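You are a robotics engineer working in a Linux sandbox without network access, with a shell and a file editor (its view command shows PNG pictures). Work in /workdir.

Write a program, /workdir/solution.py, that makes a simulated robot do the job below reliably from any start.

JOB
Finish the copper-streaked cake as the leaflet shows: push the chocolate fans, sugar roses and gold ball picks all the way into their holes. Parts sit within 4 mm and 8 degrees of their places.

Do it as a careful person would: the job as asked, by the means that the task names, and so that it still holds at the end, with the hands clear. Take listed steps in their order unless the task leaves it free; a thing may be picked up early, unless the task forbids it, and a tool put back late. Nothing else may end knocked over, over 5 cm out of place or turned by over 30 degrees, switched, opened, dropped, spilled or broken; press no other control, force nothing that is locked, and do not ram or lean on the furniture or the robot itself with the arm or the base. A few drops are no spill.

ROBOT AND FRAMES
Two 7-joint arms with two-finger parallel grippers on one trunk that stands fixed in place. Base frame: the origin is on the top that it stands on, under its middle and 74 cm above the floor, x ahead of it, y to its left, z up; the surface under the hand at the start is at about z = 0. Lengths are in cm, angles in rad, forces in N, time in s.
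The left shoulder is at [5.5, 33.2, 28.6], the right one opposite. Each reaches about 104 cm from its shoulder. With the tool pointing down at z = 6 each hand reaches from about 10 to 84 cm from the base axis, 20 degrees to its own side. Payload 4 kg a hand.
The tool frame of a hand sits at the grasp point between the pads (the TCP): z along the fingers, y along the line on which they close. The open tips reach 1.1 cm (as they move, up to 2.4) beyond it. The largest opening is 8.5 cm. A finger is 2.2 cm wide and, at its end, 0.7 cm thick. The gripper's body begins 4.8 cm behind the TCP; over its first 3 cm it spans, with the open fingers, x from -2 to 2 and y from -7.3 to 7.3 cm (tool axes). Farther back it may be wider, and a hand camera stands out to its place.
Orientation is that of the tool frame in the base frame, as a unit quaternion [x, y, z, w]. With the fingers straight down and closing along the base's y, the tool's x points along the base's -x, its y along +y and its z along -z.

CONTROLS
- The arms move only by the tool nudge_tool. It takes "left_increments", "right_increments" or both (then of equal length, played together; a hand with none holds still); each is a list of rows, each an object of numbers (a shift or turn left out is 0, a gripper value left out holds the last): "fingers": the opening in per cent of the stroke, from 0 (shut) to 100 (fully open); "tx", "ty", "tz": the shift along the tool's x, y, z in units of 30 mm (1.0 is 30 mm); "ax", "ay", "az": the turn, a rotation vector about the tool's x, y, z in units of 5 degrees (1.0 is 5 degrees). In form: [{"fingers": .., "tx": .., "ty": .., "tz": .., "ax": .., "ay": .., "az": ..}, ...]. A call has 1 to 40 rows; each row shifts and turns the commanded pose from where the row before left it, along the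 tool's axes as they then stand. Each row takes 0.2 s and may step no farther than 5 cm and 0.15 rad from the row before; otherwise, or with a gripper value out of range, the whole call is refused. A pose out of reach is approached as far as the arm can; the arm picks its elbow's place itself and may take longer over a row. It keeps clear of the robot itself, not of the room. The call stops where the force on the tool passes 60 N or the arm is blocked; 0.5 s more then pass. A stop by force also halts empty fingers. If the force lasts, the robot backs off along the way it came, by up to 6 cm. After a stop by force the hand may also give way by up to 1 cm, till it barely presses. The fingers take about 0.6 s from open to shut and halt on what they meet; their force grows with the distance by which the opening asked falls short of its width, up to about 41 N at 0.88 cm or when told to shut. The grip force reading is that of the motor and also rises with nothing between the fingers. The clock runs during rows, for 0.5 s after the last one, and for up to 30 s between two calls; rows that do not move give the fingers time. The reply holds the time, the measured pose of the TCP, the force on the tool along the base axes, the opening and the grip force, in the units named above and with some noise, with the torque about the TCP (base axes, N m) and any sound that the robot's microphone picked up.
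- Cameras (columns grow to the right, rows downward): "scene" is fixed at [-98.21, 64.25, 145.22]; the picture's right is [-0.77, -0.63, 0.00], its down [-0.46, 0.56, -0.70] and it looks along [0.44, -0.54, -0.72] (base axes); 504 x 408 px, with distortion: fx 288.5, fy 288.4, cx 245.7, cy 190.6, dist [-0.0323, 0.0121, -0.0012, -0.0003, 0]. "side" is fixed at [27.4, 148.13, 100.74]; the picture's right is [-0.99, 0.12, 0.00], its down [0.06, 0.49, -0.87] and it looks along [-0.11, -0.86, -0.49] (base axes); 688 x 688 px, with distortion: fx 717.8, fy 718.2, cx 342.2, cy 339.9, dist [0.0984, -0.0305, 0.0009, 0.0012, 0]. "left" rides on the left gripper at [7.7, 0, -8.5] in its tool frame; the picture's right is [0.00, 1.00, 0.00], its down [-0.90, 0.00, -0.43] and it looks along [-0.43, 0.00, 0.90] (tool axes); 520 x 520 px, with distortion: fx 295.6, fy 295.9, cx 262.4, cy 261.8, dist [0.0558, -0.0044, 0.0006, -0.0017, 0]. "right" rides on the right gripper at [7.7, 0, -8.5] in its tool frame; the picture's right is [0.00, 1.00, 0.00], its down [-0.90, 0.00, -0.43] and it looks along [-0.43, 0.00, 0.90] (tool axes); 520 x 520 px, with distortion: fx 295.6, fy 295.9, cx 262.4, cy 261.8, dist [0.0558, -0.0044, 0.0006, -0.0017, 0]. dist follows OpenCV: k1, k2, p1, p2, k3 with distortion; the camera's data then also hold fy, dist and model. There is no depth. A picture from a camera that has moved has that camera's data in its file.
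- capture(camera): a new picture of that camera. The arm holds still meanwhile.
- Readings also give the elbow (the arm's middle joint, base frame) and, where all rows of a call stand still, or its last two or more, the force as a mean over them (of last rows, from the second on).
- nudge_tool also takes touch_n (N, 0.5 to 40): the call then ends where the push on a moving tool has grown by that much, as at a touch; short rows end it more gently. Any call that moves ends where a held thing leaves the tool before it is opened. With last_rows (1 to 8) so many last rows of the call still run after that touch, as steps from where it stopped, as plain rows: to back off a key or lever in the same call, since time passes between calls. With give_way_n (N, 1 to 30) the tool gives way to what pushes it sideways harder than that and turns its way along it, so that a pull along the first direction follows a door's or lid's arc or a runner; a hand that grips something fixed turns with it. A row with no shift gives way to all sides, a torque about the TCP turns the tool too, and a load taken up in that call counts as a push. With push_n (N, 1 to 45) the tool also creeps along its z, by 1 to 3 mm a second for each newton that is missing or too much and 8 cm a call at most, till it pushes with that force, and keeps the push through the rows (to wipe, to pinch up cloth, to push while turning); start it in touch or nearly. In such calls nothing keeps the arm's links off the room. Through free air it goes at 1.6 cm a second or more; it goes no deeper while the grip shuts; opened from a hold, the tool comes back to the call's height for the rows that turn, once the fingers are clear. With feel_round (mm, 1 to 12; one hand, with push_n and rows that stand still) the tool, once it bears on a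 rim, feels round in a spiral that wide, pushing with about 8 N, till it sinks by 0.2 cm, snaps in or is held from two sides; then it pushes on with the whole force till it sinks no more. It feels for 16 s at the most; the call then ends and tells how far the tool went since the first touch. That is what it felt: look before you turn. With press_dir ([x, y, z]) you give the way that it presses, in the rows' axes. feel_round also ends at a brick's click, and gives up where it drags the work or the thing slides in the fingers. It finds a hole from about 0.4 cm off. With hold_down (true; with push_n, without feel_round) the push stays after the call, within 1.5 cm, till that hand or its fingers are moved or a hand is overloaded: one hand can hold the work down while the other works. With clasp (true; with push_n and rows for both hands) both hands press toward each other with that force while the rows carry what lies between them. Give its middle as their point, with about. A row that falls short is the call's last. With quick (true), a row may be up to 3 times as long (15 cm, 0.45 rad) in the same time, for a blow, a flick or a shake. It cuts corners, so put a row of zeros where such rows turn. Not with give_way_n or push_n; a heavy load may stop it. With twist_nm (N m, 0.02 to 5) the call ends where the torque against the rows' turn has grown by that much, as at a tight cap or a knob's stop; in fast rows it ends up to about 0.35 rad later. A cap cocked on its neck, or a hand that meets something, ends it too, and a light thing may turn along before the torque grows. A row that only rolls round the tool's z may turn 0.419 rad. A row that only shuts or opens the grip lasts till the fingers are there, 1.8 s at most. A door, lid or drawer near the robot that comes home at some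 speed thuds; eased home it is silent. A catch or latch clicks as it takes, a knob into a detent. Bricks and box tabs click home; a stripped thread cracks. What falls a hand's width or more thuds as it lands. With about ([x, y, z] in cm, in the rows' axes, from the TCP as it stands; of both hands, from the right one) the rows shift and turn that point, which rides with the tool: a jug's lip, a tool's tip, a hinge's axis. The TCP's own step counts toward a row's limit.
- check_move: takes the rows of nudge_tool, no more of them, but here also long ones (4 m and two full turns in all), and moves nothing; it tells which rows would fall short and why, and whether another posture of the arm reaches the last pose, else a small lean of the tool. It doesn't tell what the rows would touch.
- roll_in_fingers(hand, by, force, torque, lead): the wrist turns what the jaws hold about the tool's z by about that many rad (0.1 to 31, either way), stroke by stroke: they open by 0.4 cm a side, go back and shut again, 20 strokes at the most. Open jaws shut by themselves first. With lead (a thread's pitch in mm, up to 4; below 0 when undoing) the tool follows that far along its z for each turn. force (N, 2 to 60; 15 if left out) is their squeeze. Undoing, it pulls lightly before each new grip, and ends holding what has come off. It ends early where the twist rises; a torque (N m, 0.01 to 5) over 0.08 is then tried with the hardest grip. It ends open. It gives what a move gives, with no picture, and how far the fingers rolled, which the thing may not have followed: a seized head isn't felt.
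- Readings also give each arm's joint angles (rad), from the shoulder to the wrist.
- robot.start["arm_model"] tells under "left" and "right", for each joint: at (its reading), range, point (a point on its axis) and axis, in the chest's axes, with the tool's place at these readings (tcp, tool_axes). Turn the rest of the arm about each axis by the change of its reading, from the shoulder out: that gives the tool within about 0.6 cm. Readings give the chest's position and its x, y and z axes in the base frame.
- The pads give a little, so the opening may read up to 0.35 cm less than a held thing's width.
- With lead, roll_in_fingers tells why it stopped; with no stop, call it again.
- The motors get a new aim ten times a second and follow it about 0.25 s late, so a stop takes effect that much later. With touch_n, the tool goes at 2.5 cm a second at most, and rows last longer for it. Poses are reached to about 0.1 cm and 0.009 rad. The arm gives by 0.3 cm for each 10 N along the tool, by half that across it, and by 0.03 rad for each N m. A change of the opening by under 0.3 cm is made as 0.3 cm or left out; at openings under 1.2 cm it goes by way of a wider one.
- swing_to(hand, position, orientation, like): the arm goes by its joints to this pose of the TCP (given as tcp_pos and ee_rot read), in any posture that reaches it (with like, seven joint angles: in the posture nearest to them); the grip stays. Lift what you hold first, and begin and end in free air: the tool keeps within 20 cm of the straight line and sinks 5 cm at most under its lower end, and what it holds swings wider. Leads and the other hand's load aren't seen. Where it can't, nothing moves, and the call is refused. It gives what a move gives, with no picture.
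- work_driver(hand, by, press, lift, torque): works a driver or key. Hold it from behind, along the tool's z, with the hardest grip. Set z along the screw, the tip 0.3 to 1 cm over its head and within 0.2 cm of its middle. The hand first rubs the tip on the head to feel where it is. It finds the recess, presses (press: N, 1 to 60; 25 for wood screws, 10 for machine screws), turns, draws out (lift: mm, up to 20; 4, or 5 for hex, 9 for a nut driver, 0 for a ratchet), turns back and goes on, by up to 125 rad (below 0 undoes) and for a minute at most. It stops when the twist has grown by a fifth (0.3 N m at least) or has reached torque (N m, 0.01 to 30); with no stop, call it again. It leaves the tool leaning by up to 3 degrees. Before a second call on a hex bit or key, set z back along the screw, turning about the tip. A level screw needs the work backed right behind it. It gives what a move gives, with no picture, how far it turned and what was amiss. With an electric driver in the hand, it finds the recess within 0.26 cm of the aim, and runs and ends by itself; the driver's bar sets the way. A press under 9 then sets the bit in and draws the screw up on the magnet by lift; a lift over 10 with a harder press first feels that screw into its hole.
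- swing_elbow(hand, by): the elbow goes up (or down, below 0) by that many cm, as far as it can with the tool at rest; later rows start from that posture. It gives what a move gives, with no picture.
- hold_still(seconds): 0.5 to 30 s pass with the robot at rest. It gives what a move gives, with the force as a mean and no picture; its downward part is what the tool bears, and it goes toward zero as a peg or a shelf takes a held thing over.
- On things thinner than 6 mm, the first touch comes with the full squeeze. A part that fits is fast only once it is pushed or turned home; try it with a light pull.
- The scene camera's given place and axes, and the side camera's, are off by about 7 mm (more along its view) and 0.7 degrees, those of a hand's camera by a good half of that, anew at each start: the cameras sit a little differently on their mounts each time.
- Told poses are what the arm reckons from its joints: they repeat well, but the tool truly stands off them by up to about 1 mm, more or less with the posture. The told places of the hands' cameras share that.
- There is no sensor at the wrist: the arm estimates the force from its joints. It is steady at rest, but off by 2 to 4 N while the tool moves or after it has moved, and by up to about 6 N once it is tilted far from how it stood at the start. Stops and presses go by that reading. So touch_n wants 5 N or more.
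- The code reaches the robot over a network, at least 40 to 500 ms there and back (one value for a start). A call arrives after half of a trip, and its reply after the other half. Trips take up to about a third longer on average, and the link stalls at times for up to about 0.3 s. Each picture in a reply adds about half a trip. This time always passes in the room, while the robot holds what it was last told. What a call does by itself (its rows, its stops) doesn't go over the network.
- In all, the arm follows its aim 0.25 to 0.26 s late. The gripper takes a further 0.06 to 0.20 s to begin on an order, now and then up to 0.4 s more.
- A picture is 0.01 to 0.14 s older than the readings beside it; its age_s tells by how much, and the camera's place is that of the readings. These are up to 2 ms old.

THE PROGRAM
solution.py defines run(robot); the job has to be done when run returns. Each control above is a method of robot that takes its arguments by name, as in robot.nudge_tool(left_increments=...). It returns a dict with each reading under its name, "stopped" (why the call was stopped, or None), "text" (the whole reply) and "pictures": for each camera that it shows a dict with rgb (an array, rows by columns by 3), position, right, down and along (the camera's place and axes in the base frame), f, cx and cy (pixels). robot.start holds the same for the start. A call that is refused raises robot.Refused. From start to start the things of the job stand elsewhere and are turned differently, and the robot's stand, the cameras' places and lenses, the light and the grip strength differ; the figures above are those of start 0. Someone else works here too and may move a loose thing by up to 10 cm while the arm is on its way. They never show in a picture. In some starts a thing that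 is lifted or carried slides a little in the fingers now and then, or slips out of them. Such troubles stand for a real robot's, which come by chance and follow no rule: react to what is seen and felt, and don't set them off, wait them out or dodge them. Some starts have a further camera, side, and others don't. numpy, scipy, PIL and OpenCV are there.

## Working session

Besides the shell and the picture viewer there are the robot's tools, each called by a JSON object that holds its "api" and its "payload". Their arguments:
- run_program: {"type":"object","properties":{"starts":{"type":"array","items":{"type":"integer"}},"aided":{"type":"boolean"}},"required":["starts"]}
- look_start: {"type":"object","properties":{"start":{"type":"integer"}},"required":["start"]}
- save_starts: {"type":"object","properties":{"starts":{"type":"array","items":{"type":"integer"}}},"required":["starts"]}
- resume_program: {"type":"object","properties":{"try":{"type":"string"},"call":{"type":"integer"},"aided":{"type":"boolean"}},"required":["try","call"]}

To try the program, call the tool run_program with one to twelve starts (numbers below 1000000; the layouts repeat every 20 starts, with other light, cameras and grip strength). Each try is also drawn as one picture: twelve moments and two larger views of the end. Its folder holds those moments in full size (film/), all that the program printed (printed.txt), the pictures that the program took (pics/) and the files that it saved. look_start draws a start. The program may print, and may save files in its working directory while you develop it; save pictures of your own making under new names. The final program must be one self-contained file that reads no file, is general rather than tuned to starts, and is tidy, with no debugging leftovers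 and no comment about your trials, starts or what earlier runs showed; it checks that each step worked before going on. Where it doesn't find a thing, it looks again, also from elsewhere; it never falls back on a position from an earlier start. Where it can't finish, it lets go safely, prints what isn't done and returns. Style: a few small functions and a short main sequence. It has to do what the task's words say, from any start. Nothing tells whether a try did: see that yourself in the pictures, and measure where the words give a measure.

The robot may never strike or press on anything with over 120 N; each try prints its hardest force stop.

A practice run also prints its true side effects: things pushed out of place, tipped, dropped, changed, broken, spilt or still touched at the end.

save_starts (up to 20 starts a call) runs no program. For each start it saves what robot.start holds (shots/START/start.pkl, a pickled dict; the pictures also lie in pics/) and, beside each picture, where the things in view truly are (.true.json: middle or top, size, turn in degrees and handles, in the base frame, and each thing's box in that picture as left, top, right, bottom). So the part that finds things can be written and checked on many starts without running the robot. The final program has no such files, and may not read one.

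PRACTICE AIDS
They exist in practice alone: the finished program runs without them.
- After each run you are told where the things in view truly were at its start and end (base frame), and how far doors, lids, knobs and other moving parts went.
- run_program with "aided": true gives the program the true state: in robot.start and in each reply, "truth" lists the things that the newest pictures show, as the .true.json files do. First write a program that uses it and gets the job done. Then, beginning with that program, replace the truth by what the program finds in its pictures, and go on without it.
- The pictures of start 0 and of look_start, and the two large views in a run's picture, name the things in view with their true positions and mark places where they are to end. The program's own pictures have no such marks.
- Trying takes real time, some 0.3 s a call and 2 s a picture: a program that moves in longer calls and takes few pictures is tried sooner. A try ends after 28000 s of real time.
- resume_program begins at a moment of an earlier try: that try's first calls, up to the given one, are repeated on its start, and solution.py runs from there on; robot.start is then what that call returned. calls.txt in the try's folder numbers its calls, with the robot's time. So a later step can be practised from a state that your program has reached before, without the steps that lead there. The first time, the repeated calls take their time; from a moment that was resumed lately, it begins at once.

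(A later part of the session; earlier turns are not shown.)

{"api": "run_program", "payload": {"starts": [12,13,14,15,16,17], "aided": true}}

```text
start 12: the program ran to its end; ended at 671 s after 466 calls; force stops 0; side effects: none; picture: runs/016_start12/film.png
truly, at the start (base frame, cm): copper-streaked cake middle [29.2, 30.0, 10.4], turned -90.0 degrees; copper chocolate fan middle [24.1, 7.0, 5.3], turned -90.0 degrees; copper chocolate fan middle [24.1, -2.0, 5.3], turned -90.0 degrees; large gold ball pick middle [23.9, 65.1, 4.3], turned -90.0 degrees; large gold ball pick middle [24.0, 58.1, 4.3], turned -90.0 degrees; white sugar rose middle [18.4, 9.5, 3.9], turned -90.0 degrees; pink sugar rose middle [18.6, 2.6, 3.9], turned -90.0 degrees; pink sugar rose middle [18.6, -4.4, 3.9], turned -90.0 degrees; small gold ball pick middle [23.9, 51.0, 3.7], turned -90.0 degrees; small gold ball pick middle [18.5, 49.1, 3.7], turned -90.0 degrees; small gold ball pick middle [18.5, 54.9, 3.7], turned -90.0 degrees; small gold ball pick middle [18.5, 60.7, 3.7], turned -90.0 degrees; small gold ball pick middle [18.5, 66.5, 3.7], turned -90.0 degrees; cake topper leaflet middle [60.5, -5.5, 13.3], turned -92.0 degrees; low turntable platter middle [29.2, 30.0, 3.7], turned to -0.0 degrees (shut 0.0, open 360.0); cake topper board middle [31.7, 30.0, 1.7], turned -90.0 degrees
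truly, at the end (base frame, cm): copper-streaked cake middle [29.2, 30.0, 10.4], turned -90.0 degrees; copper chocolate fan middle [35.0, 26.7, 17.8], turned -119.0 degrees; copper chocolate fan middle [35.0, 33.3, 17.8], turned -62.0 degrees; large gold ball pick middle [30.5, 36.8, 16.8], turned -89.0 degrees; large gold ball pick middle [30.4, 27.7, 16.8], turned -92.0 degrees; white sugar rose middle [30.3, 32.3, 16.4], turned -86.0 degrees; pink sugar rose middle [29.8, 23.1, 16.4], turned -89.0 degrees; pink sugar rose middle [25.4, 35.8, 16.4], turned -89.0 degrees; small gold ball pick middle [21.9, 32.6, 16.2], turned -92.0 degrees; small gold ball pick middle [20.2, 26.0, 12.2], turned -64.0 degrees; small gold ball pick middle [19.9, 33.7, 9.8], turned -109.0 degrees; small gold ball pick middle [25.3, 24.6, 16.2], turned -92.0 degrees; small gold ball pick middle [25.5, 30.8, 16.2], turned -89.0 degrees; low turntable platter middle [29.2, 30.0, 3.7], turned to -0.1 degrees (shut 0.0, open 360.0); cake topper board middle [31.7, 30.0, 1.7], turned -90.0 degrees; cake topper leaflet middle [60.5, -5.5, 13.3], turned -92.0 degrees
truly, parts that move: low turntable platter turns from 0 (shut) to 360 (open) degrees: -0 at the start, -77.6 to 2.2 on the way, -0.1 at the end

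start 13: the program ran to its end; ended at 674 s after 501 calls; force stops 0; side effects: none; picture: runs/016_start13/film.png
truly, at the start (base frame, cm): copper-streaked cake middle [29.2, 30.0, 10.4], turned -90.0 degrees; copper chocolate fan middle [24.1, 7.0, 5.3], turned -90.0 degrees; copper chocolate fan middle [24.1, -2.0, 5.3], turned -90.0 degrees; large gold ball pick middle [23.9, 65.1, 4.3], turned -90.0 degrees; large gold ball pick middle [24.0, 58.1, 4.3], turned -90.0 degrees; white sugar rose middle [18.4, 9.5, 3.9], turned -90.0 degrees; pink sugar rose middle [18.6, 2.6, 3.9], turned -90.0 degrees; pink sugar rose middle [18.6, -4.4, 3.9], turned -90.0 degrees; small gold ball pick middle [23.9, 51.0, 3.7], turned -90.0 degrees; small gold ball pick middle [18.5, 49.1, 3.7], turned -90.0 degrees; small gold ball pick middle [18.5, 54.9, 3.7], turned -90.0 degrees; small gold ball pick middle [18.5, 60.7, 3.7], turned -90.0 degrees; small gold ball pick middle [18.5, 66.5, 3.7], turned -90.0 degrees; cake topper leaflet middle [60.8, -1.6, 13.3], turned -90.0 degrees; low turntable platter middle [29.2, 30.0, 3.7], turned to -0.0 degrees (shut 0.0, open 360.0); cake topper board middle [31.7, 30.0, 1.7], turned -90.0 degrees
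truly, at the end (base frame, cm): copper-streaked cake middle [29.2, 30.0, 10.4], turned -90.0 degrees; copper chocolate fan middle [35.0, 26.7, 17.8], turned -118.0 degrees; copper chocolate fan middle [35.0, 33.3, 17.8], turned -61.0 degrees; large gold ball pick middle [30.4, 36.8, 16.8], turned -89.0 degrees; large gold ball pick middle [30.4, 27.7, 16.8], turned -89.0 degrees; white sugar rose middle [30.2, 32.3, 16.4], turned -90.0 degrees; pink sugar rose middle [29.9, 23.1, 16.4], turned -82.0 degrees; pink sugar rose middle [25.4, 35.8, 16.4], turned -83.0 degrees; small gold ball pick middle [21.7, 32.5, 16.2], turned -88.0 degrees; small gold ball pick middle [20.0, 25.9, 12.2], turned -65.0 degrees; small gold ball pick middle [20.0, 33.6, 9.8], turned -111.0 degrees; small gold ball pick middle [25.2, 24.6, 16.2], turned -89.0 degrees; small gold ball pick middle [25.3, 30.8, 16.2], turned -85.0 degrees; low turntable platter middle [29.2, 30.0, 3.7], turned to 0.5 degrees (shut 0.0, open 360.0); cake topper board middle [31.7, 30.0, 1.7], turned -90.0 degrees; cake topper leaflet middle [60.8, -1.6, 13.3], turned -90.0 degrees
truly, parts that move: low turntable platter turns from 0 (shut) to 360 (open) degrees: -0 at the start, -76.8 to 2.3 on the way, 0.5 at the end
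[#0 t82] chocolate fan: the part has slid in the fingers; trying again
[#0 t96] chocolate fan: the part has slid in the fingers; trying again
[#2 t189] large ball pick: the part has slid in the fingers; trying again
[#6 t350] pink rose: the part has slid in the fingers; trying again
[#11 t612] small ball pick: the part has slid in the fingers; trying again

start 14: the program ran to its end; ended at 89 s after 49 calls; force stops 0; side effects: none; picture: runs/016_start14/film.png
truly, at the start (base frame, cm): copper-streaked cake middle [29.2, 30.0, 10.4], turned -90.0 degrees; copper chocolate fan middle [24.1, 7.0, 5.3], turned -90.0 degrees; copper chocolate fan middle [24.1, -2.0, 5.3], turned -90.0 degrees; large gold ball pick middle [23.9, 65.1, 4.3], turned -90.0 degrees; large gold ball pick middle [24.0, 58.1, 4.3], turned -90.0 degrees; white sugar rose middle [18.4, 9.5, 3.9], turned -90.0 degrees; pink sugar rose middle [18.6, 2.6, 3.9], turned -90.0 degrees; pink sugar rose middle [18.6, -4.4, 3.9], turned -90.0 degrees; small gold ball pick middle [23.9, 51.0, 3.7], turned -90.0 degrees; small gold ball pick middle [18.5, 49.1, 3.7], turned -90.0 degrees; small gold ball pick middle [18.5, 54.9, 3.7], turned -90.0 degrees; small gold ball pick middle [18.5, 60.7, 3.7], turned -90.0 degrees; small gold ball pick middle [18.5, 66.5, 3.7], turned -90.0 degrees; cake topper leaflet middle [60.1, -6.6, 13.3], turned -88.0 degrees; low turntable platter middle [29.2, 30.0, 3.7], turned to -0.0 degrees (shut 0.0, open 360.0); cake topper board middle [31.7, 30.0, 1.7], turned -90.0 degrees
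truly, at the end (base frame, cm): copper-streaked cake middle [29.2, 30.0, 10.4], turned -90.0 degrees; copper chocolate fan middle [24.1, 7.0, 5.3], turned -90.0 degrees; copper chocolate fan middle [24.1, -2.0, 5.3], turned -90.0 degrees; large gold ball pick middle [23.9, 65.1, 4.3], turned -90.0 degrees; large gold ball pick middle [24.0, 58.1, 4.3], turned -90.0 degrees; white sugar rose middle [18.4, 9.5, 3.9], turned -90.0 degrees; pink sugar rose middle [18.6, 2.6, 3.9], turned -90.0 degrees; pink sugar rose middle [18.6, -4.4, 3.9], turned -90.0 degrees; small gold ball pick middle [23.9, 51.0, 3.7], turned -90.0 degrees; small gold ball pick middle [18.5, 49.1, 3.7], turned -90.0 degrees; small gold ball pick middle [18.5, 54.9, 3.7], turned -90.0 degrees; small gold ball pick middle [18.5, 60.7, 3.7], turned -90.0 degrees; small gold ball pick middle [18.5, 66.5, 3.7], turned -90.0 degrees; cake topper leaflet middle [60.1, -6.6, 13.3], turned -88.0 degrees; low turntable platter middle [29.2, 30.0, 3.7], turned to -0.0 degrees (shut 0.0, open 360.0)
truly, parts that move: low turntable platter turns from 0 (shut) to 360 (open) degrees: -0 at the start, -0 to -0 on the way, -0 at the end
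[#None t32] the right camera does not make out the stem
[#None t57] the right camera does not make out the stem
[#None t84] the right camera does not make out the stem
[#None t84] Stopped early: the work could not be sighted
[#None t89] Not done: part 1 of the leaflet, a chocolate fan
[#None t89] Not done: part 2 of the leaflet, a chocolate fan
[#None t89] Not done: part 3 of the leaflet, a large ball pick
[#None t89] Not done: part 4 of the leaflet, a large ball pick
[#None t89] Not done: part 5 of the leaflet, a white rose
[#None t89] Not done: part 6 of the leaflet, a pink rose
[#None t89] Not done: part 7 of the leaflet, a pink rose
[#None t89] Not done: part 8 of the leaflet, a small ball pick
[#None t89] Not done: part 9 of the leaflet, a small ball pick
[#None t89] Not done: part 10 of the leaflet, a small ball pick
[#None t89] Not done: part 11 of the leaflet, a small ball pick
[#None t89] Not done: part 12 of the leaflet, a small ball pick

start 15: the program ran to its end; ended at 700 s after 511 calls; force stops 0; side effects: none; picture: runs/016_start15/film.png
truly, at the start (base frame, cm): copper-streaked cake middle [29.2, 30.0, 10.4], turned -90.0 degrees; copper chocolate fan middle [24.1, 7.0, 5.3], turned -90.0 degrees; copper chocolate fan middle [24.1, -2.0, 5.3], turned -90.0 degrees; large gold ball pick middle [23.9, 65.1, 4.3], turned -90.0 degrees; large gold ball pick middle [24.0, 58.1, 4.3], turned -90.0 degrees; white sugar rose middle [18.4, 9.5, 3.9], turned -90.0 degrees; pink sugar rose middle [18.6, 2.6, 3.9], turned -90.0 degrees; pink sugar rose middle [18.6, -4.4, 3.9], turned -90.0 degrees; small gold ball pick middle [23.9, 51.0, 3.7], turned -90.0 degrees; small gold ball pick middle [18.5, 49.1, 3.7], turned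 -90.0 degrees; small gold ball pick middle [18.5, 54.9, 3.7], turned -90.0 degrees; small gold ball pick middle [18.5, 60.7, 3.7], turned -90.0 degrees; small gold ball pick middle [18.5, 66.5, 3.7], turned -90.0 degrees; cake topper leaflet middle [60.6, -5.1, 13.3], turned -91.0 degrees; low turntable platter middle [29.2, 30.0, 3.7], turned to -0.0 degrees (shut 0.0, open 360.0); cake topper board middle [31.7, 30.0, 1.7], turned -90.0 degrees
truly, at the end (base frame, cm): copper-streaked cake middle [29.2, 30.0, 10.4], turned -89.0 degrees; copper chocolate fan middle [35.1, 26.8, 17.8], turned -117.0 degrees; copper chocolate fan middle [35.0, 33.5, 17.8], turned -61.0 degrees; large gold ball pick middle [30.2, 36.8, 16.8], turned -89.0 degrees; large gold ball pick middle [30.4, 27.8, 16.8], turned -91.0 degrees; white sugar rose middle [30.2, 32.3, 16.4], turned -83.0 degrees; pink sugar rose middle [30.0, 23.1, 16.4], turned -90.0 degrees; pink sugar rose middle [25.2, 35.7, 16.4], turned -83.0 degrees; small gold ball pick middle [21.7, 32.4, 16.2], turned -89.0 degrees; small gold ball pick middle [20.1, 25.6, 12.2], turned -63.0 degrees; small gold ball pick middle [19.8, 33.5, 9.8], turned -108.0 degrees; small gold ball pick middle [25.4, 24.5, 16.2], turned -89.0 degrees; small gold ball pick middle [25.4, 30.7, 16.2], turned -89.0 degrees; low turntable platter middle [29.2, 30.0, 3.7], turned to 1.5 degrees (shut 0.0, open 360.0); cake topper board middle [31.7, 30.0, 1.7], turned -90.0 degrees; cake topper leaflet middle [60.6, -5.1, 13.3], turned -91.0 degrees
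truly, parts that move: low turntable platter turns from 0 (shut) to 360 (open) degrees: -0 at the start, -77.1 to 2.2 on the way, 1.5 at the end
[#2 t160] large ball pick: the part has slid in the fingers; trying again
[#10 t516] small ball pick: the part has slid in the fingers; trying again
[#10 t546] small ball pick: the part has slid in the fingers; trying again
[#11 t637] small ball pick: the part has slid in the fingers; trying again

start 16: the program ran to its end; ended at 897 s after 594 calls; force stops 0; side effects: none; picture: runs/016_start16/film.png
truly, at the start (base frame, cm): copper-streaked cake middle [29.2, 30.0, 10.4], turned -90.0 degrees; copper chocolate fan middle [24.1, 7.0, 5.3], turned -90.0 degrees; copper chocolate fan middle [24.1, -2.0, 5.3], turned -90.0 degrees; large gold ball pick middle [23.9, 65.1, 4.3], turned -90.0 degrees; large gold ball pick middle [24.0, 58.1, 4.3], turned -90.0 degrees; white sugar rose middle [18.4, 9.5, 3.9], turned -90.0 degrees; pink sugar rose middle [18.6, 2.6, 3.9], turned -90.0 degrees; pink sugar rose middle [18.6, -4.4, 3.9], turned -90.0 degrees; small gold ball pick middle [23.9, 51.0, 3.7], turned -90.0 degrees; small gold ball pick middle [18.5, 49.1, 3.7], turned -90.0 degrees; small gold ball pick middle [18.5, 54.9, 3.7], turned -90.0 degrees; small gold ball pick middle [18.5, 60.7, 3.7], turned -90.0 degrees; small gold ball pick middle [18.5, 66.5, 3.7], turned -90.0 degrees; cake topper leaflet middle [61.2, -4.7, 13.3], turned -90.0 degrees; low turntable platter middle [29.2, 30.0, 3.7], turned to -0.0 degrees (shut 0.0, open 360.0); cake topper board middle [31.7, 30.0, 1.7], turned -90.0 degrees
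truly, at the end (base frame, cm): copper-streaked cake middle [29.1, 29.3, 10.3], turned -91.0 degrees; copper chocolate fan middle [34.8, 25.8, 17.6], turned -119.0 degrees; copper chocolate fan middle [35.0, 32.4, 17.6], turned -63.0 degrees; large gold ball pick middle [30.4, 36.1, 16.6], turned -91.0 degrees; large gold ball pick middle [49.0, 1.6, 1.8], turned -57.0 degrees; white sugar rose middle [30.2, 31.5, 16.2], turned -86.0 degrees; pink sugar rose middle [29.5, 22.4, 16.2], turned -92.0 degrees; pink sugar rose middle [25.5, 35.1, 16.2], turned -91.0 degrees; small gold ball pick middle [21.8, 32.0, 16.0], turned -92.0 degrees; small gold ball pick middle [29.1, -4.3, 1.7], turned -109.0 degrees; small gold ball pick middle [24.9, 23.9, 16.0], turned -93.0 degrees; small gold ball pick middle [25.3, 30.1, 16.0], turned -93.0 degrees; low turntable platter middle [29.2, 30.0, 3.7], turned to -1.7 degrees (shut 0.0, open 360.0); cake topper board middle [31.7, 30.0, 1.7], turned -90.0 degrees; cake topper leaflet middle [61.2, -4.7, 13.3], turned -90.0 degrees
truly, parts that move: low turntable platter turns from 0 (shut) to 360 (open) degrees: -0 at the start, -91 to 2.2 on the way, -1.7 at the end
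[#None t23] the cake is not in sight
[#3 t221] large ball pick: the part has slid in the fingers; trying again
[#3 t234] large ball pick: the part has slid in the fingers; trying again
[#3 t247] large ball pick: the part has slid in the fingers; trying again
[#3 t255] large ball pick: the right camera does not make out the stem; trying again
[#3 t264] large ball pick: the right camera does not make out the stem; trying again
[#3 t272] large ball pick: the right camera does not make out the stem; trying again
[#3 t281] large ball pick: the right camera does not make out the stem; trying again
[#3 t290] large ball pick: the right camera does not make out the stem; trying again
[#10 t618] small ball pick: the hole is not in sight; trying again
[#10 t650] small ball pick: the hole is not in sight; trying again
[#10 t715] small ball pick: a pose is out of reach
[#11 t718] small ball pick: a pose is out of reach
[#11 t763] small ball pick: the part has slid in the fingers; trying again
[#11 t792] small ball pick: the part has slid in the fingers; trying again
[#11 t822] small ball pick: the part has slid in the fingers; trying again
[#11 t830] small ball pick: the right camera does not make out the stem; trying again
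[#11 t840] small ball pick: the right camera does not make out the stem; trying again
[#11 t849] small ball pick: the right camera does not make out the stem; trying again
[#11 t858] small ball pick: the right camera does not make out the stem; trying again
[#11 t868] small ball pick: the right camera does not make out the stem; trying again
[#11 t896] Not done: part 4 of the leaflet, a large ball pick
[#11 t896] Not done: part 11 of the leaflet, a small ball pick
[#11 t896] Not done: part 12 of the leaflet, a small ball pick

start 17: the program ran to its end; ended at 847 s after 559 calls; force stops 0; side effects: none; picture: runs/016_start17/film.png
truly, at the start (base frame, cm): copper-streaked cake middle [29.2, 30.0, 10.4], turned -90.0 degrees; copper chocolate fan middle [24.1, 7.0, 5.3], turned -90.0 degrees; copper chocolate fan middle [24.1, -2.0, 5.3], turned -90.0 degrees; large gold ball pick middle [23.9, 65.1, 4.3], turned -90.0 degrees; large gold ball pick middle [24.0, 58.1, 4.3], turned -90.0 degrees; white sugar rose middle [18.4, 9.5, 3.9], turned -90.0 degrees; pink sugar rose middle [18.6, 2.6, 3.9], turned -90.0 degrees; pink sugar rose middle [18.6, -4.4, 3.9], turned -90.0 degrees; small gold ball pick middle [23.9, 51.0, 3.7], turned -90.0 degrees; small gold ball pick middle [18.5, 49.1, 3.7], turned -90.0 degrees; small gold ball pick middle [18.5, 54.9, 3.7], turned -90.0 degrees; small gold ball pick middle [18.5, 60.7, 3.7], turned -90.0 degrees; small gold ball pick middle [18.5, 66.5, 3.7], turned -90.0 degrees; cake topper leaflet middle [60.1, -6.4, 13.3], turned -91.0 degrees; low turntable platter middle [29.2, 30.0, 3.7], turned to -0.0 degrees (shut 0.0, open 360.0); cake topper board middle [31.7, 30.0, 1.7], turned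 -90.0 degrees
truly, at the end (base frame, cm): copper-streaked cake middle [29.2, 30.0, 10.4], turned -89.0 degrees; copper chocolate fan middle [35.1, 26.7, 17.8], turned -117.0 degrees; copper chocolate fan middle [35.0, 33.4, 17.8], turned -61.0 degrees; large gold ball pick middle [30.3, 36.8, 16.8], turned -88.0 degrees; large gold ball pick middle [30.5, 27.7, 16.8], turned -90.0 degrees; white sugar rose middle [30.2, 32.3, 16.4], turned -87.0 degrees; pink sugar rose middle [30.0, 23.1, 16.4], turned -84.0 degrees; pink sugar rose middle [25.3, 35.7, 16.4], turned -89.0 degrees; small gold ball pick middle [21.8, 32.4, 16.2], turned -90.0 degrees; small gold ball pick middle [31.2, -8.9, 1.6], turned -28.0 degrees; small gold ball pick middle [29.4, -5.6, 1.7], turned -117.0 degrees; small gold ball pick middle [25.4, 24.5, 16.2], turned -89.0 degrees; small gold ball pick middle [25.5, 30.7, 16.2], turned -90.0 degrees; low turntable platter middle [29.2, 30.0, 3.7], turned to 0.9 degrees (shut 0.0, open 360.0); cake topper board middle [31.7, 30.0, 1.7], turned -90.0 degrees; cake topper leaflet middle [60.1, -6.4, 13.3], turned -91.0 degrees
truly, parts that move: low turntable platter turns from 0 (shut) to 360 (open) degrees: -0 at the start, -77 to 1.6 on the way, 0.9 at the end
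[#0 t83] chocolate fan: the part has slid in the fingers; trying again
[#2 t183] large ball pick: the part has slid in the fingers; trying again
[#9 t470] small ball pick: the part has slid in the fingers; trying again
[#9 t483] small ball pick: the part has slid in the fingers; trying again
[#10 t576] small ball pick: the part has slid in the fingers; trying again
[#10 t607] small ball pick: the part has slid in the fingers; trying again
[#10 t616] small ball pick: the right camera does not make out the stem; trying again
[#10 t625] small ball pick: the right camera does not make out the stem; trying again
[#10 t634] small ball pick: the right camera does not make out the stem; trying again
[#10 t643] small ball pick: the right camera does not make out the stem; trying again
[#10 t653] small ball pick: the right camera does not make out the stem; trying again
[#10 t662] small ball pick: the right camera does not make out the stem; trying again
[#11 t714] small ball pick: the part has slid in the fingers; trying again
[#11 t743] small ball pick: the part has slid in the fingers; trying again
[#11 t772] small ball pick: the part has slid in the fingers; trying again
[#11 t780] small ball pick: the right camera does not make out the stem; trying again
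[#11 t789] small ball pick: the right camera does not make out the stem; trying again
[#11 t799] small ball pick: the right camera does not make out the stem; trying again
[#11 t808] small ball pick: the right camera does not make out the stem; trying again
[#11 t817] small ball pick: the right camera does not make out the stem; trying again
[#11 t847] Not done: part 11 of the leaflet, a small ball pick
[#11 t847] Not done: part 12 of the leaflet, a small ball pick
```

```bash
cd /workdir && ls && ls runs | tail -20 && wc -l src/*.py dev/*.py && cat src/a_head.py src/b_vision.py
```

```text
dev
pics
runs
shots
solution.py
src
start0
009_start4
009_start5
009_start6
009_start7
010_start8
011_start0
012_start10
012_start11
012_start7
012_start9
013_start10
014_start10
014_start12
015_start12
016_start12
016_start13
016_start14
016_start15
016_start16
016_start17
  135 src/a_head.py
  201 src/b_vision.py
  107 src/c_arm.py
  492 src/d_job.py
   18 dev/align.py
   52 dev/cal.py
   34 dev/clear.py
   66 dev/debug.py
   30 dev/kin.py
   11 dev/lg.py
   40 dev/lib0.py
   54 dev/lib1.py
    5 dev/mont.py
   20 dev/t1.py
   19 dev/t2.py
   13 dev/util.py
 1297 total
"""Decorate the cake as its leaflet shows.

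The left hand does the work and finds things with its own camera. The right hand's camera
measures how each part's stem lies in the fingers. Lengths are in cm, angles in degrees.
"""
from collections import namedtuple

import cv2
import numpy as np
from scipy import ndimage
from scipy.optimize import least_squares
from scipy.spatial.transform import Rotation

X, Y, Z = np.eye(3)

# ---------------------------------------------------------------- the job, as on the leaflet

# width: across the fingers; ask: the opening that holds it without harm; length: from the
# gripped point to the stem's end; crown: from that point to the top; inset: of that point
# behind the fingertips; stem: half the size of the stem along the tool's x and y.
Kind = namedtuple("Kind", "name colour width ask length crown inset stem")
FAN = Kind("chocolate fan", "copper", 0.4, 0.0, 6.4, 1.4, 1.1, (0.75, 0.2))
LARGE = Kind("large ball pick", "gold", 3.2, 2.75, 4.3, 1.6, 0.8, (0.25, 0.25))
SMALL = Kind("small ball pick", "gold", 2.0, 1.58, 3.7, 1.0, 0.65, (0.25, 0.25))
PINK = Kind("pink rose", "pink", 3.3, 2.8, 4.3, 0.8, 1.0, (0.25, 0.25))
WHITE = Kind("white rose", "white", 3.3, 2.8, 4.3, 0.8, 1.0, (0.25, 0.25))

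# hole: from the middle of the cake's top, with the fans toward x; yaw: of the hand, such that
# the fingers pass between the parts set before (None for the holes in the cake's side).
Site = namedtuple("Site", "kind hole yaw")
LEAFLET = [
    Site(FAN, (5.8, 3.3, 0), -242),
    Site(FAN, (5.8, -3.3, 0), -298),
    Site(LARGE, (1.2, 6.8, 0), -195),
    Site(LARGE, (1.2, -2.3, 0), -195),
    Site(WHITE, (1.0, 2.3, 0), -127),
    Site(PINK, (-3.8, 5.8, 0), -187),
    Site(PINK, (0.6, -6.9, 0), -127),
    Site(SMALL, (-3.8, 0.8, 0), -125),
    Site(SMALL, (-4.0, -5.4, 0), -190),
    Site(SMALL, (-7.4, 2.6, 0), -168),
    Site(SMALL, (-9.47, 3.83, -6.7), None),
    Site(SMALL, (-9.34, -4.16, -4.3), None),
]
TOP_SITES = [site for site in LEAFLET if site.yaw is not None]
SIDE_SITES = [site for site in LEAFLET if site.yaw is None]

CAKE_HEIGHT = 16.5  # of its top over the table: a first guess, then measured
HOLE_DEPTH = 2.6
FAN_CORNER = 0.6  # height of a fan's corners over its gripped point
RIM_RADIUS, RIM_DROP = 13.3, 12.4  # the turntable's rim, from the middle of the cake's top
RACK_FLOOR = 1.35  # height of the stems' ends in the racks

# ---------------------------------------------------------------- the robot

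FINGERTIP = 2.4  # beyond the TCP, at small openings
FINGER_HALF_WIDTH, FINGER_THICKNESS = 1.1, 0.58
FINGER_CORNER = np.array([1.1, 0.0, 2.07])  # where the rounded tips end, as the hand's camera sees it
STROKE = 8.5
LENS = np.array([7.68, 0.0, -8.45])  # a hand camera's place in its tool frame
TRAVEL_HEIGHT = 29.5  # clears the decorated cake below and the shelf above
UPRIGHT_REACH = np.array([14.5, 27.0])  # of the left hand, with its upper arm standing upright
STATION = np.array([38.0, -5.0, 8.0])  # where the left hand shows a stem's end to the right
SIDE_AZIMUTH, RIM_AZIMUTH = 104.0, 43.0  # where the left hand can work at the side and the rim


class Trouble(Exception):
    """A step did not work out."""


class Slipped(Trouble):
    """The part has left the fingers."""


class Missing(Trouble):
    """Something is not where it was expected."""


class Lacking(Trouble):
    """A search of the whole table has not turned up the part."""


# ---------------------------------------------------------------- geometry

def unit(vector):
    return vector / np.linalg.norm(vector)


def distance(one, other):
    return np.linalg.norm(one - other)


def wrap(angle):
    return (angle + 180) % 360 - 180


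def azimuth(vector):
    return np.degrees(np.arctan2(vector[1], vector[0]))


def spin(vector):
    """The rotation matrix of a rotation vector given in degrees."""
    return Rotation.from_rotvec(vector, degrees=True).as_matrix()


def turn_between(start, end):
    """The shortest rotation vector that takes one direction to another."""
    axis = np.cross(start, end)
    sine = np.linalg.norm(axis)
    return axis * np.degrees(np.arctan2(sine, start @ end)) / max(sine, 1e-9)


def facing(yaw, pitch=0.0, roll=0.0):
    """Tool axes with the fingers down; pitch leans the wrist toward the camera's side."""
    lean = Rotation.from_euler("ZYX", [yaw, -pitch, roll], degrees=True)
    return lean.as_matrix() @ np.diag([-1.0, 1.0, -1.0])


def plane_axes(normal):
    """Two unit vectors across a normal, as rows; x and y for a level plane."""
    return spin(turn_between(Z, normal)).T[:2]


def nearest_point(rays):
    """The point nearest to rays given as (origin, direction)."""
    across = [np.eye(3) - np.outer(way, way) for _, way in rays]
    return np.linalg.solve(sum(across), sum(a @ origin for a, (origin, _) in zip(across, rays)))


def viewpoint(target, axes, distance, off_axis=11.0):
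    """The pose from which a hand's camera has the target in sight, clear of the fingers."""
    sight = axes @ spin(-off_axis * Y) @ Z
    return target - distance * sight - axes @ LENS, axes


# ---------------------------------------------------------------- pictures

class View:
    """A hand camera's picture. The mount (shift, turn) corrects the camera's told pose."""

    def __init__(self, picture, mount=np.zeros(6), gains=1.0):
        self.picture = picture
        self.gains = gains
        told = np.array([picture["right"], picture["down"], picture["along"]]).T
        self.origin = picture["position"] + told @ mount[:3]
        self.axes = told @ spin(mount[3:])

    def project(self, points):
        picture = self.picture
        local = (points - self.origin) @ self.axes
        x, y = (local[..., i] / np.maximum(local[..., 2], 1e-3) for i in (0, 1))
        k1, k2, p1, p2, k3 = picture.get("dist", np.zeros(5))
        r2 = np.minimum(x * x + y * y, 3.0)
        bulge = 1 + r2 * (k1 + r2 * (k2 + r2 * k3))
        near_x, near_y = np.clip(x, -2, 2), np.clip(y, -2, 2)
        u = x * bulge + 2 * p1 * near_x * near_y + p2 * (r2 + 2 * near_x ** 2)
        v = y * bulge + 2 * p2 * near_x * near_y + p1 * (r2 + 2 * near_y ** 2)
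        return np.stack([picture["f"] * u + picture["cx"],
                         picture.get("fy", picture["f"]) * v + picture["cy"]], axis=-1)

    def ray(self, point):
        return self.origin, unit(point - self.origin)

    def at_height(self, point, height):
        """The point at that height which lies on the same line of sight."""
        sight = point - self.origin
        return self.origin + sight * (height - self.origin[2]) / sight[2]

    def patch(self, centre, axes, span, step):
        """The picture laid onto a square of a plane: its colours and its points."""
        ticks = np.arange(-round(span / step), round(span / step) + 1) * step
        points = centre + ticks[None, :, None] * axes[0] + ticks[:, None, None] * axes[1]
        pixels = np.clip(self.project(points), -9, 9999).astype(np.float32)
        colours = cv2.remap(self.picture["rgb"].astype(np.float32), pixels, None, cv2.INTER_LINEAR)
        return colours * np.float32(self.gains), points


def white_balance(pictures):
    """Gains that give the blue board its own hue, whatever the light."""
    pixels = np.concatenate([p["rgb"].reshape(-1, 3) for p in pictures]).astype(float)
    board = pixels[(pixels[:, 2] > 1.08 * pixels[:, 0]) & (pixels[:, 1] > 50)]
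    if len(board) < 2000:
        return np.ones(3)
    seen = np.median(board, axis=0)
    return np.array([0.87, 1.0, 1.145]) * seen[1] / seen


def has_colour(colours, name):
    red, green, blue = np.moveaxis(cv2.GaussianBlur(colours, (0, 0), 1.0) + 1, -1, 0)
    red, blue = red / green, blue / green
    return (green > 12) & {
        "cake": (red + blue < 1.81) & (red < 1.02),
        "gold": (blue < 0.66) & (red > 1.04) & (red < 1.55),
        "copper": (blue < 0.8) & (red > 1.45),
        "pink": (blue > 0.9) & (red > 1.35),
        "white": (abs(red - blue) < 0.15) & (abs(red + blue - 2) < 0.15),
    }[name]


def blobs(mask):
    labels, _ = ndimage.label(mask)
    sizes = np.bincount(labels.ravel())
    return [labels == label for label in range(1, len(sizes)) if sizes[label] > 20]


def find_disc(view, centre, span):
    """The largest patch of icing on a level plane, as (area, middle)."""
    step = 0.2
    colours, points = view.patch(centre, plane_axes(Z), span, step)
    icing = max(blobs(has_colour(colours, "cake")), key=np.sum, default=None)
    if icing is None:
        return 0.0, centre
    hull = np.zeros(icing.shape, np.uint8)
    cv2.fillConvexPoly(hull, cv2.convexHull(np.argwhere(icing)[:, ::-1].astype(np.int32)), 1)
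    return hull.sum() * step ** 2, points[hull > 0].mean(axis=0)


def find_holes(view, centre, normal, span):
    """The middles of the black holes that lie open on a plane of the cake."""
    step = 0.05
    colours, points = view.patch(centre, plane_axes(normal), span + 0.6, step)
    light = colours[..., :2].max(axis=-1)
    around = cv2.morphologyEx(cv2.GaussianBlur(light, (0, 0), 1.5), cv2.MORPH_CLOSE, np.ones((21, 21)))
    shade = light / np.maximum(around, 20)
    icing = has_colour(colours, "cake")
    found = []
    for blob in blobs(shade < 0.5):
        if not 0.11 < blob.sum() * step ** 2 < 0.9 or shade[blob].min() > 0.33:
            continue
        gap = ndimage.distance_transform_edt(~blob) * step
        rim, surround = (gap > 0.12) & (gap < 0.2), (gap > 0.35) & (gap < 0.5)
        if np.mean(shade[rim] > 0.65) > 0.95 and icing[surround].mean() > 0.6:
            weight = np.clip(0.75 - shade, 0, 0.5) * (gap < 0.12)
            found.append(np.tensordot(weight, points) / weight.sum())
    return found


def roundness(colours, radius):
    """For each pixel, how well the edges about it follow a circle of that radius (in pixels)."""
    smooth = cv2.GaussianBlur(np.log(colours + 20), (0, 0), 0.06 * radius + 0.5)
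    down, across = np.gradient(smooth, axis=(0, 1))
    slope = (across + 1j * down) * radius
    edges = (slope ** 2).sum(axis=-1) / ((abs(slope) ** 2).sum(axis=-1) + 0.5)
    ticks = np.arange(-int(1.4 * radius), int(1.4 * radius) + 1)
    offset = ticks[None, :] + 1j * ticks[:, None]
    ring = np.exp(-((abs(offset) / radius - 1) / 0.1) ** 2)
    ring = ring * np.exp(2j * np.angle(offset)) / ring.sum()
    return sum(cv2.filter2D(part(edges), -1, part(ring)) for part in (np.real, np.imag))


def find_heads(view, kind, centre, normal, span):
    """Round heads of a kind, as (score, point on the plane), the clearest first."""
    step = max(0.05, span / 200)
    radius = (1.5 if kind in (PINK, WHITE) else kind.width / 2) / step
    colours, points = view.patch(centre, plane_axes(normal), span + kind.width, step)
    colour = has_colour(colours, kind.colour).astype(np.float32)
    if kind is WHITE:  # its petals shade each other, so it is darker than the rack
        light = cv2.GaussianBlur(colours[..., 1], (0, 0), 0.15 / step)
        colour *= light < 0.82 * ndimage.maximum_filter(light, int(3.5 * radius))
    inside = cv2.blur(colour, (int(1.4 * radius) | 1,) * 2)
    score = roundness(colours, radius) * np.clip(inside / (0.45 if kind.colour == "gold" else 0.8), 0, 1)
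    if kind is SMALL:
        score *= cv2.blur(colour, (int(3.6 * radius) | 1,) * 2) < 0.36
    peaks = (score == ndimage.maximum_filter(score, int(3 * radius))) & (score > 0.33)
    peaks &= np.linalg.norm(points - centre, axis=-1) < span
    found = []
    for row, column in np.argwhere(peaks):
        near = np.s_[row - 3:row + 4, column - 3:column + 4]
        weight = np.maximum(score[near] - 0.93 * score[row, column], 0)
        found.append((score[row, column], np.tensordot(weight, points[near]) / weight.sum()))
    return sorted(found, key=lambda head: -head[0])


def find_fans(view, centre, span):
    """Upright fans seen from above, as (point on the level plane, azimuth of their top edge)."""
    step = max(0.06, span / 200)
    colours, points = view.patch(centre, plane_axes(Z), span + 4, step)
    copper = has_colour(colours, "copper")
    found = []
    for blob in blobs(ndimage.binary_dilation(copper, iterations=int(0.3 / step))):
        cloud = points[blob & copper]
        if len(cloud) * step ** 2 < 0.8:
            continue
        axes = np.linalg.eigh(np.cov(cloud.T))[1][:, ::-1]
        low, high = np.percentile(cloud @ axes, [1, 99], axis=0)
        middle = axes @ (low + high) / 2
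        if 4.2 < high[0] - low[0] < 7.5 and distance(middle, centre) < span:
            found.append((middle, azimuth(axes[:, 0])))
    return found


def find_stem(view, guess, half_width):
    """An upright stem against the blue board: its end and a point higher on its middle line."""
    step = 0.025
    across = unit(np.cross(guess - view.origin, Z))
    colours, points = view.patch(guess + 0.2 * Z, np.array([across, Z]), 2.6, step)
    warmth = cv2.GaussianBlur(colours[..., 0] - colours[..., 2], (0, 0), 1.5)
    board = np.median(warmth[:25])
    solid = warmth > board + 0.13 * np.median(colours[:25, :, 1])
    shapes = [blob for blob in blobs(solid) if blob.sum() * step ** 2 > 0.4]
    if not shapes:
        raise Trouble("the right camera sees nothing at the station")
    shape = min(shapes, key=lambda blob: np.argwhere(blob)[0, 0])
    first = np.argwhere(shape)[0, 0]
    rows = [row for row in range(first + 22, min(first + 85, len(shape)))
            if abs(shape[row].sum() * step / 2 - half_width) < 0.1 + 0.15 * half_width]
    if first < 25 or len(rows) < 14:
        raise Trouble("the right camera does not make out the stem")
    level = np.median(warmth[rows][shape[rows]])
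    cover = np.clip(((warmth - board) / (level - board) - 0.3) / 0.4, 0, 1)
    cover *= ndimage.binary_dilation(shape, iterations=4)
    middles = cover[rows] @ np.arange(len(cover)) / cover[rows].sum(axis=1)
    line = np.polyfit(rows, middles, 1)
    end = np.argmax(cover.max(axis=1) > 0.5) - 0.5
    return [points[0, 0] + step * (np.polyval(line, row) * across + row * Z) for row in (end, end + 60)]


def cross_edges(view):
    smooth = cv2.GaussianBlur(np.log(view.picture["rgb"].astype(np.float32) + 20), (0, 0), 1.0)
    edges = np.sqrt(np.minimum(np.linalg.norm(np.gradient(smooth, axis=0), axis=-1), 0.15))
    return edges - cv2.blur(edges, (1, 11))


def slide(before, after, strip):
    """By how many pixels a held part, lying in that strip of the picture, has moved."""
    (left, top), (right, bottom) = strip
    reach = 20
    match = cv2.matchTemplate(cross_edges(after)[top - reach:bottom + reach, left:right],
                              cross_edges(before)[top:bottom, left:right], cv2.TM_CCOEFF_NORMED)[:, 0]
    best = np.argmax(match[1:-1]) + 1
    low, peak, high = match[best - 1:best + 2]
    if peak < 0.15 or peak <= max(low, high):
        return reach
    return abs(best - reach + (low - high) / (2 * (low - 2 * peak + high)))
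```

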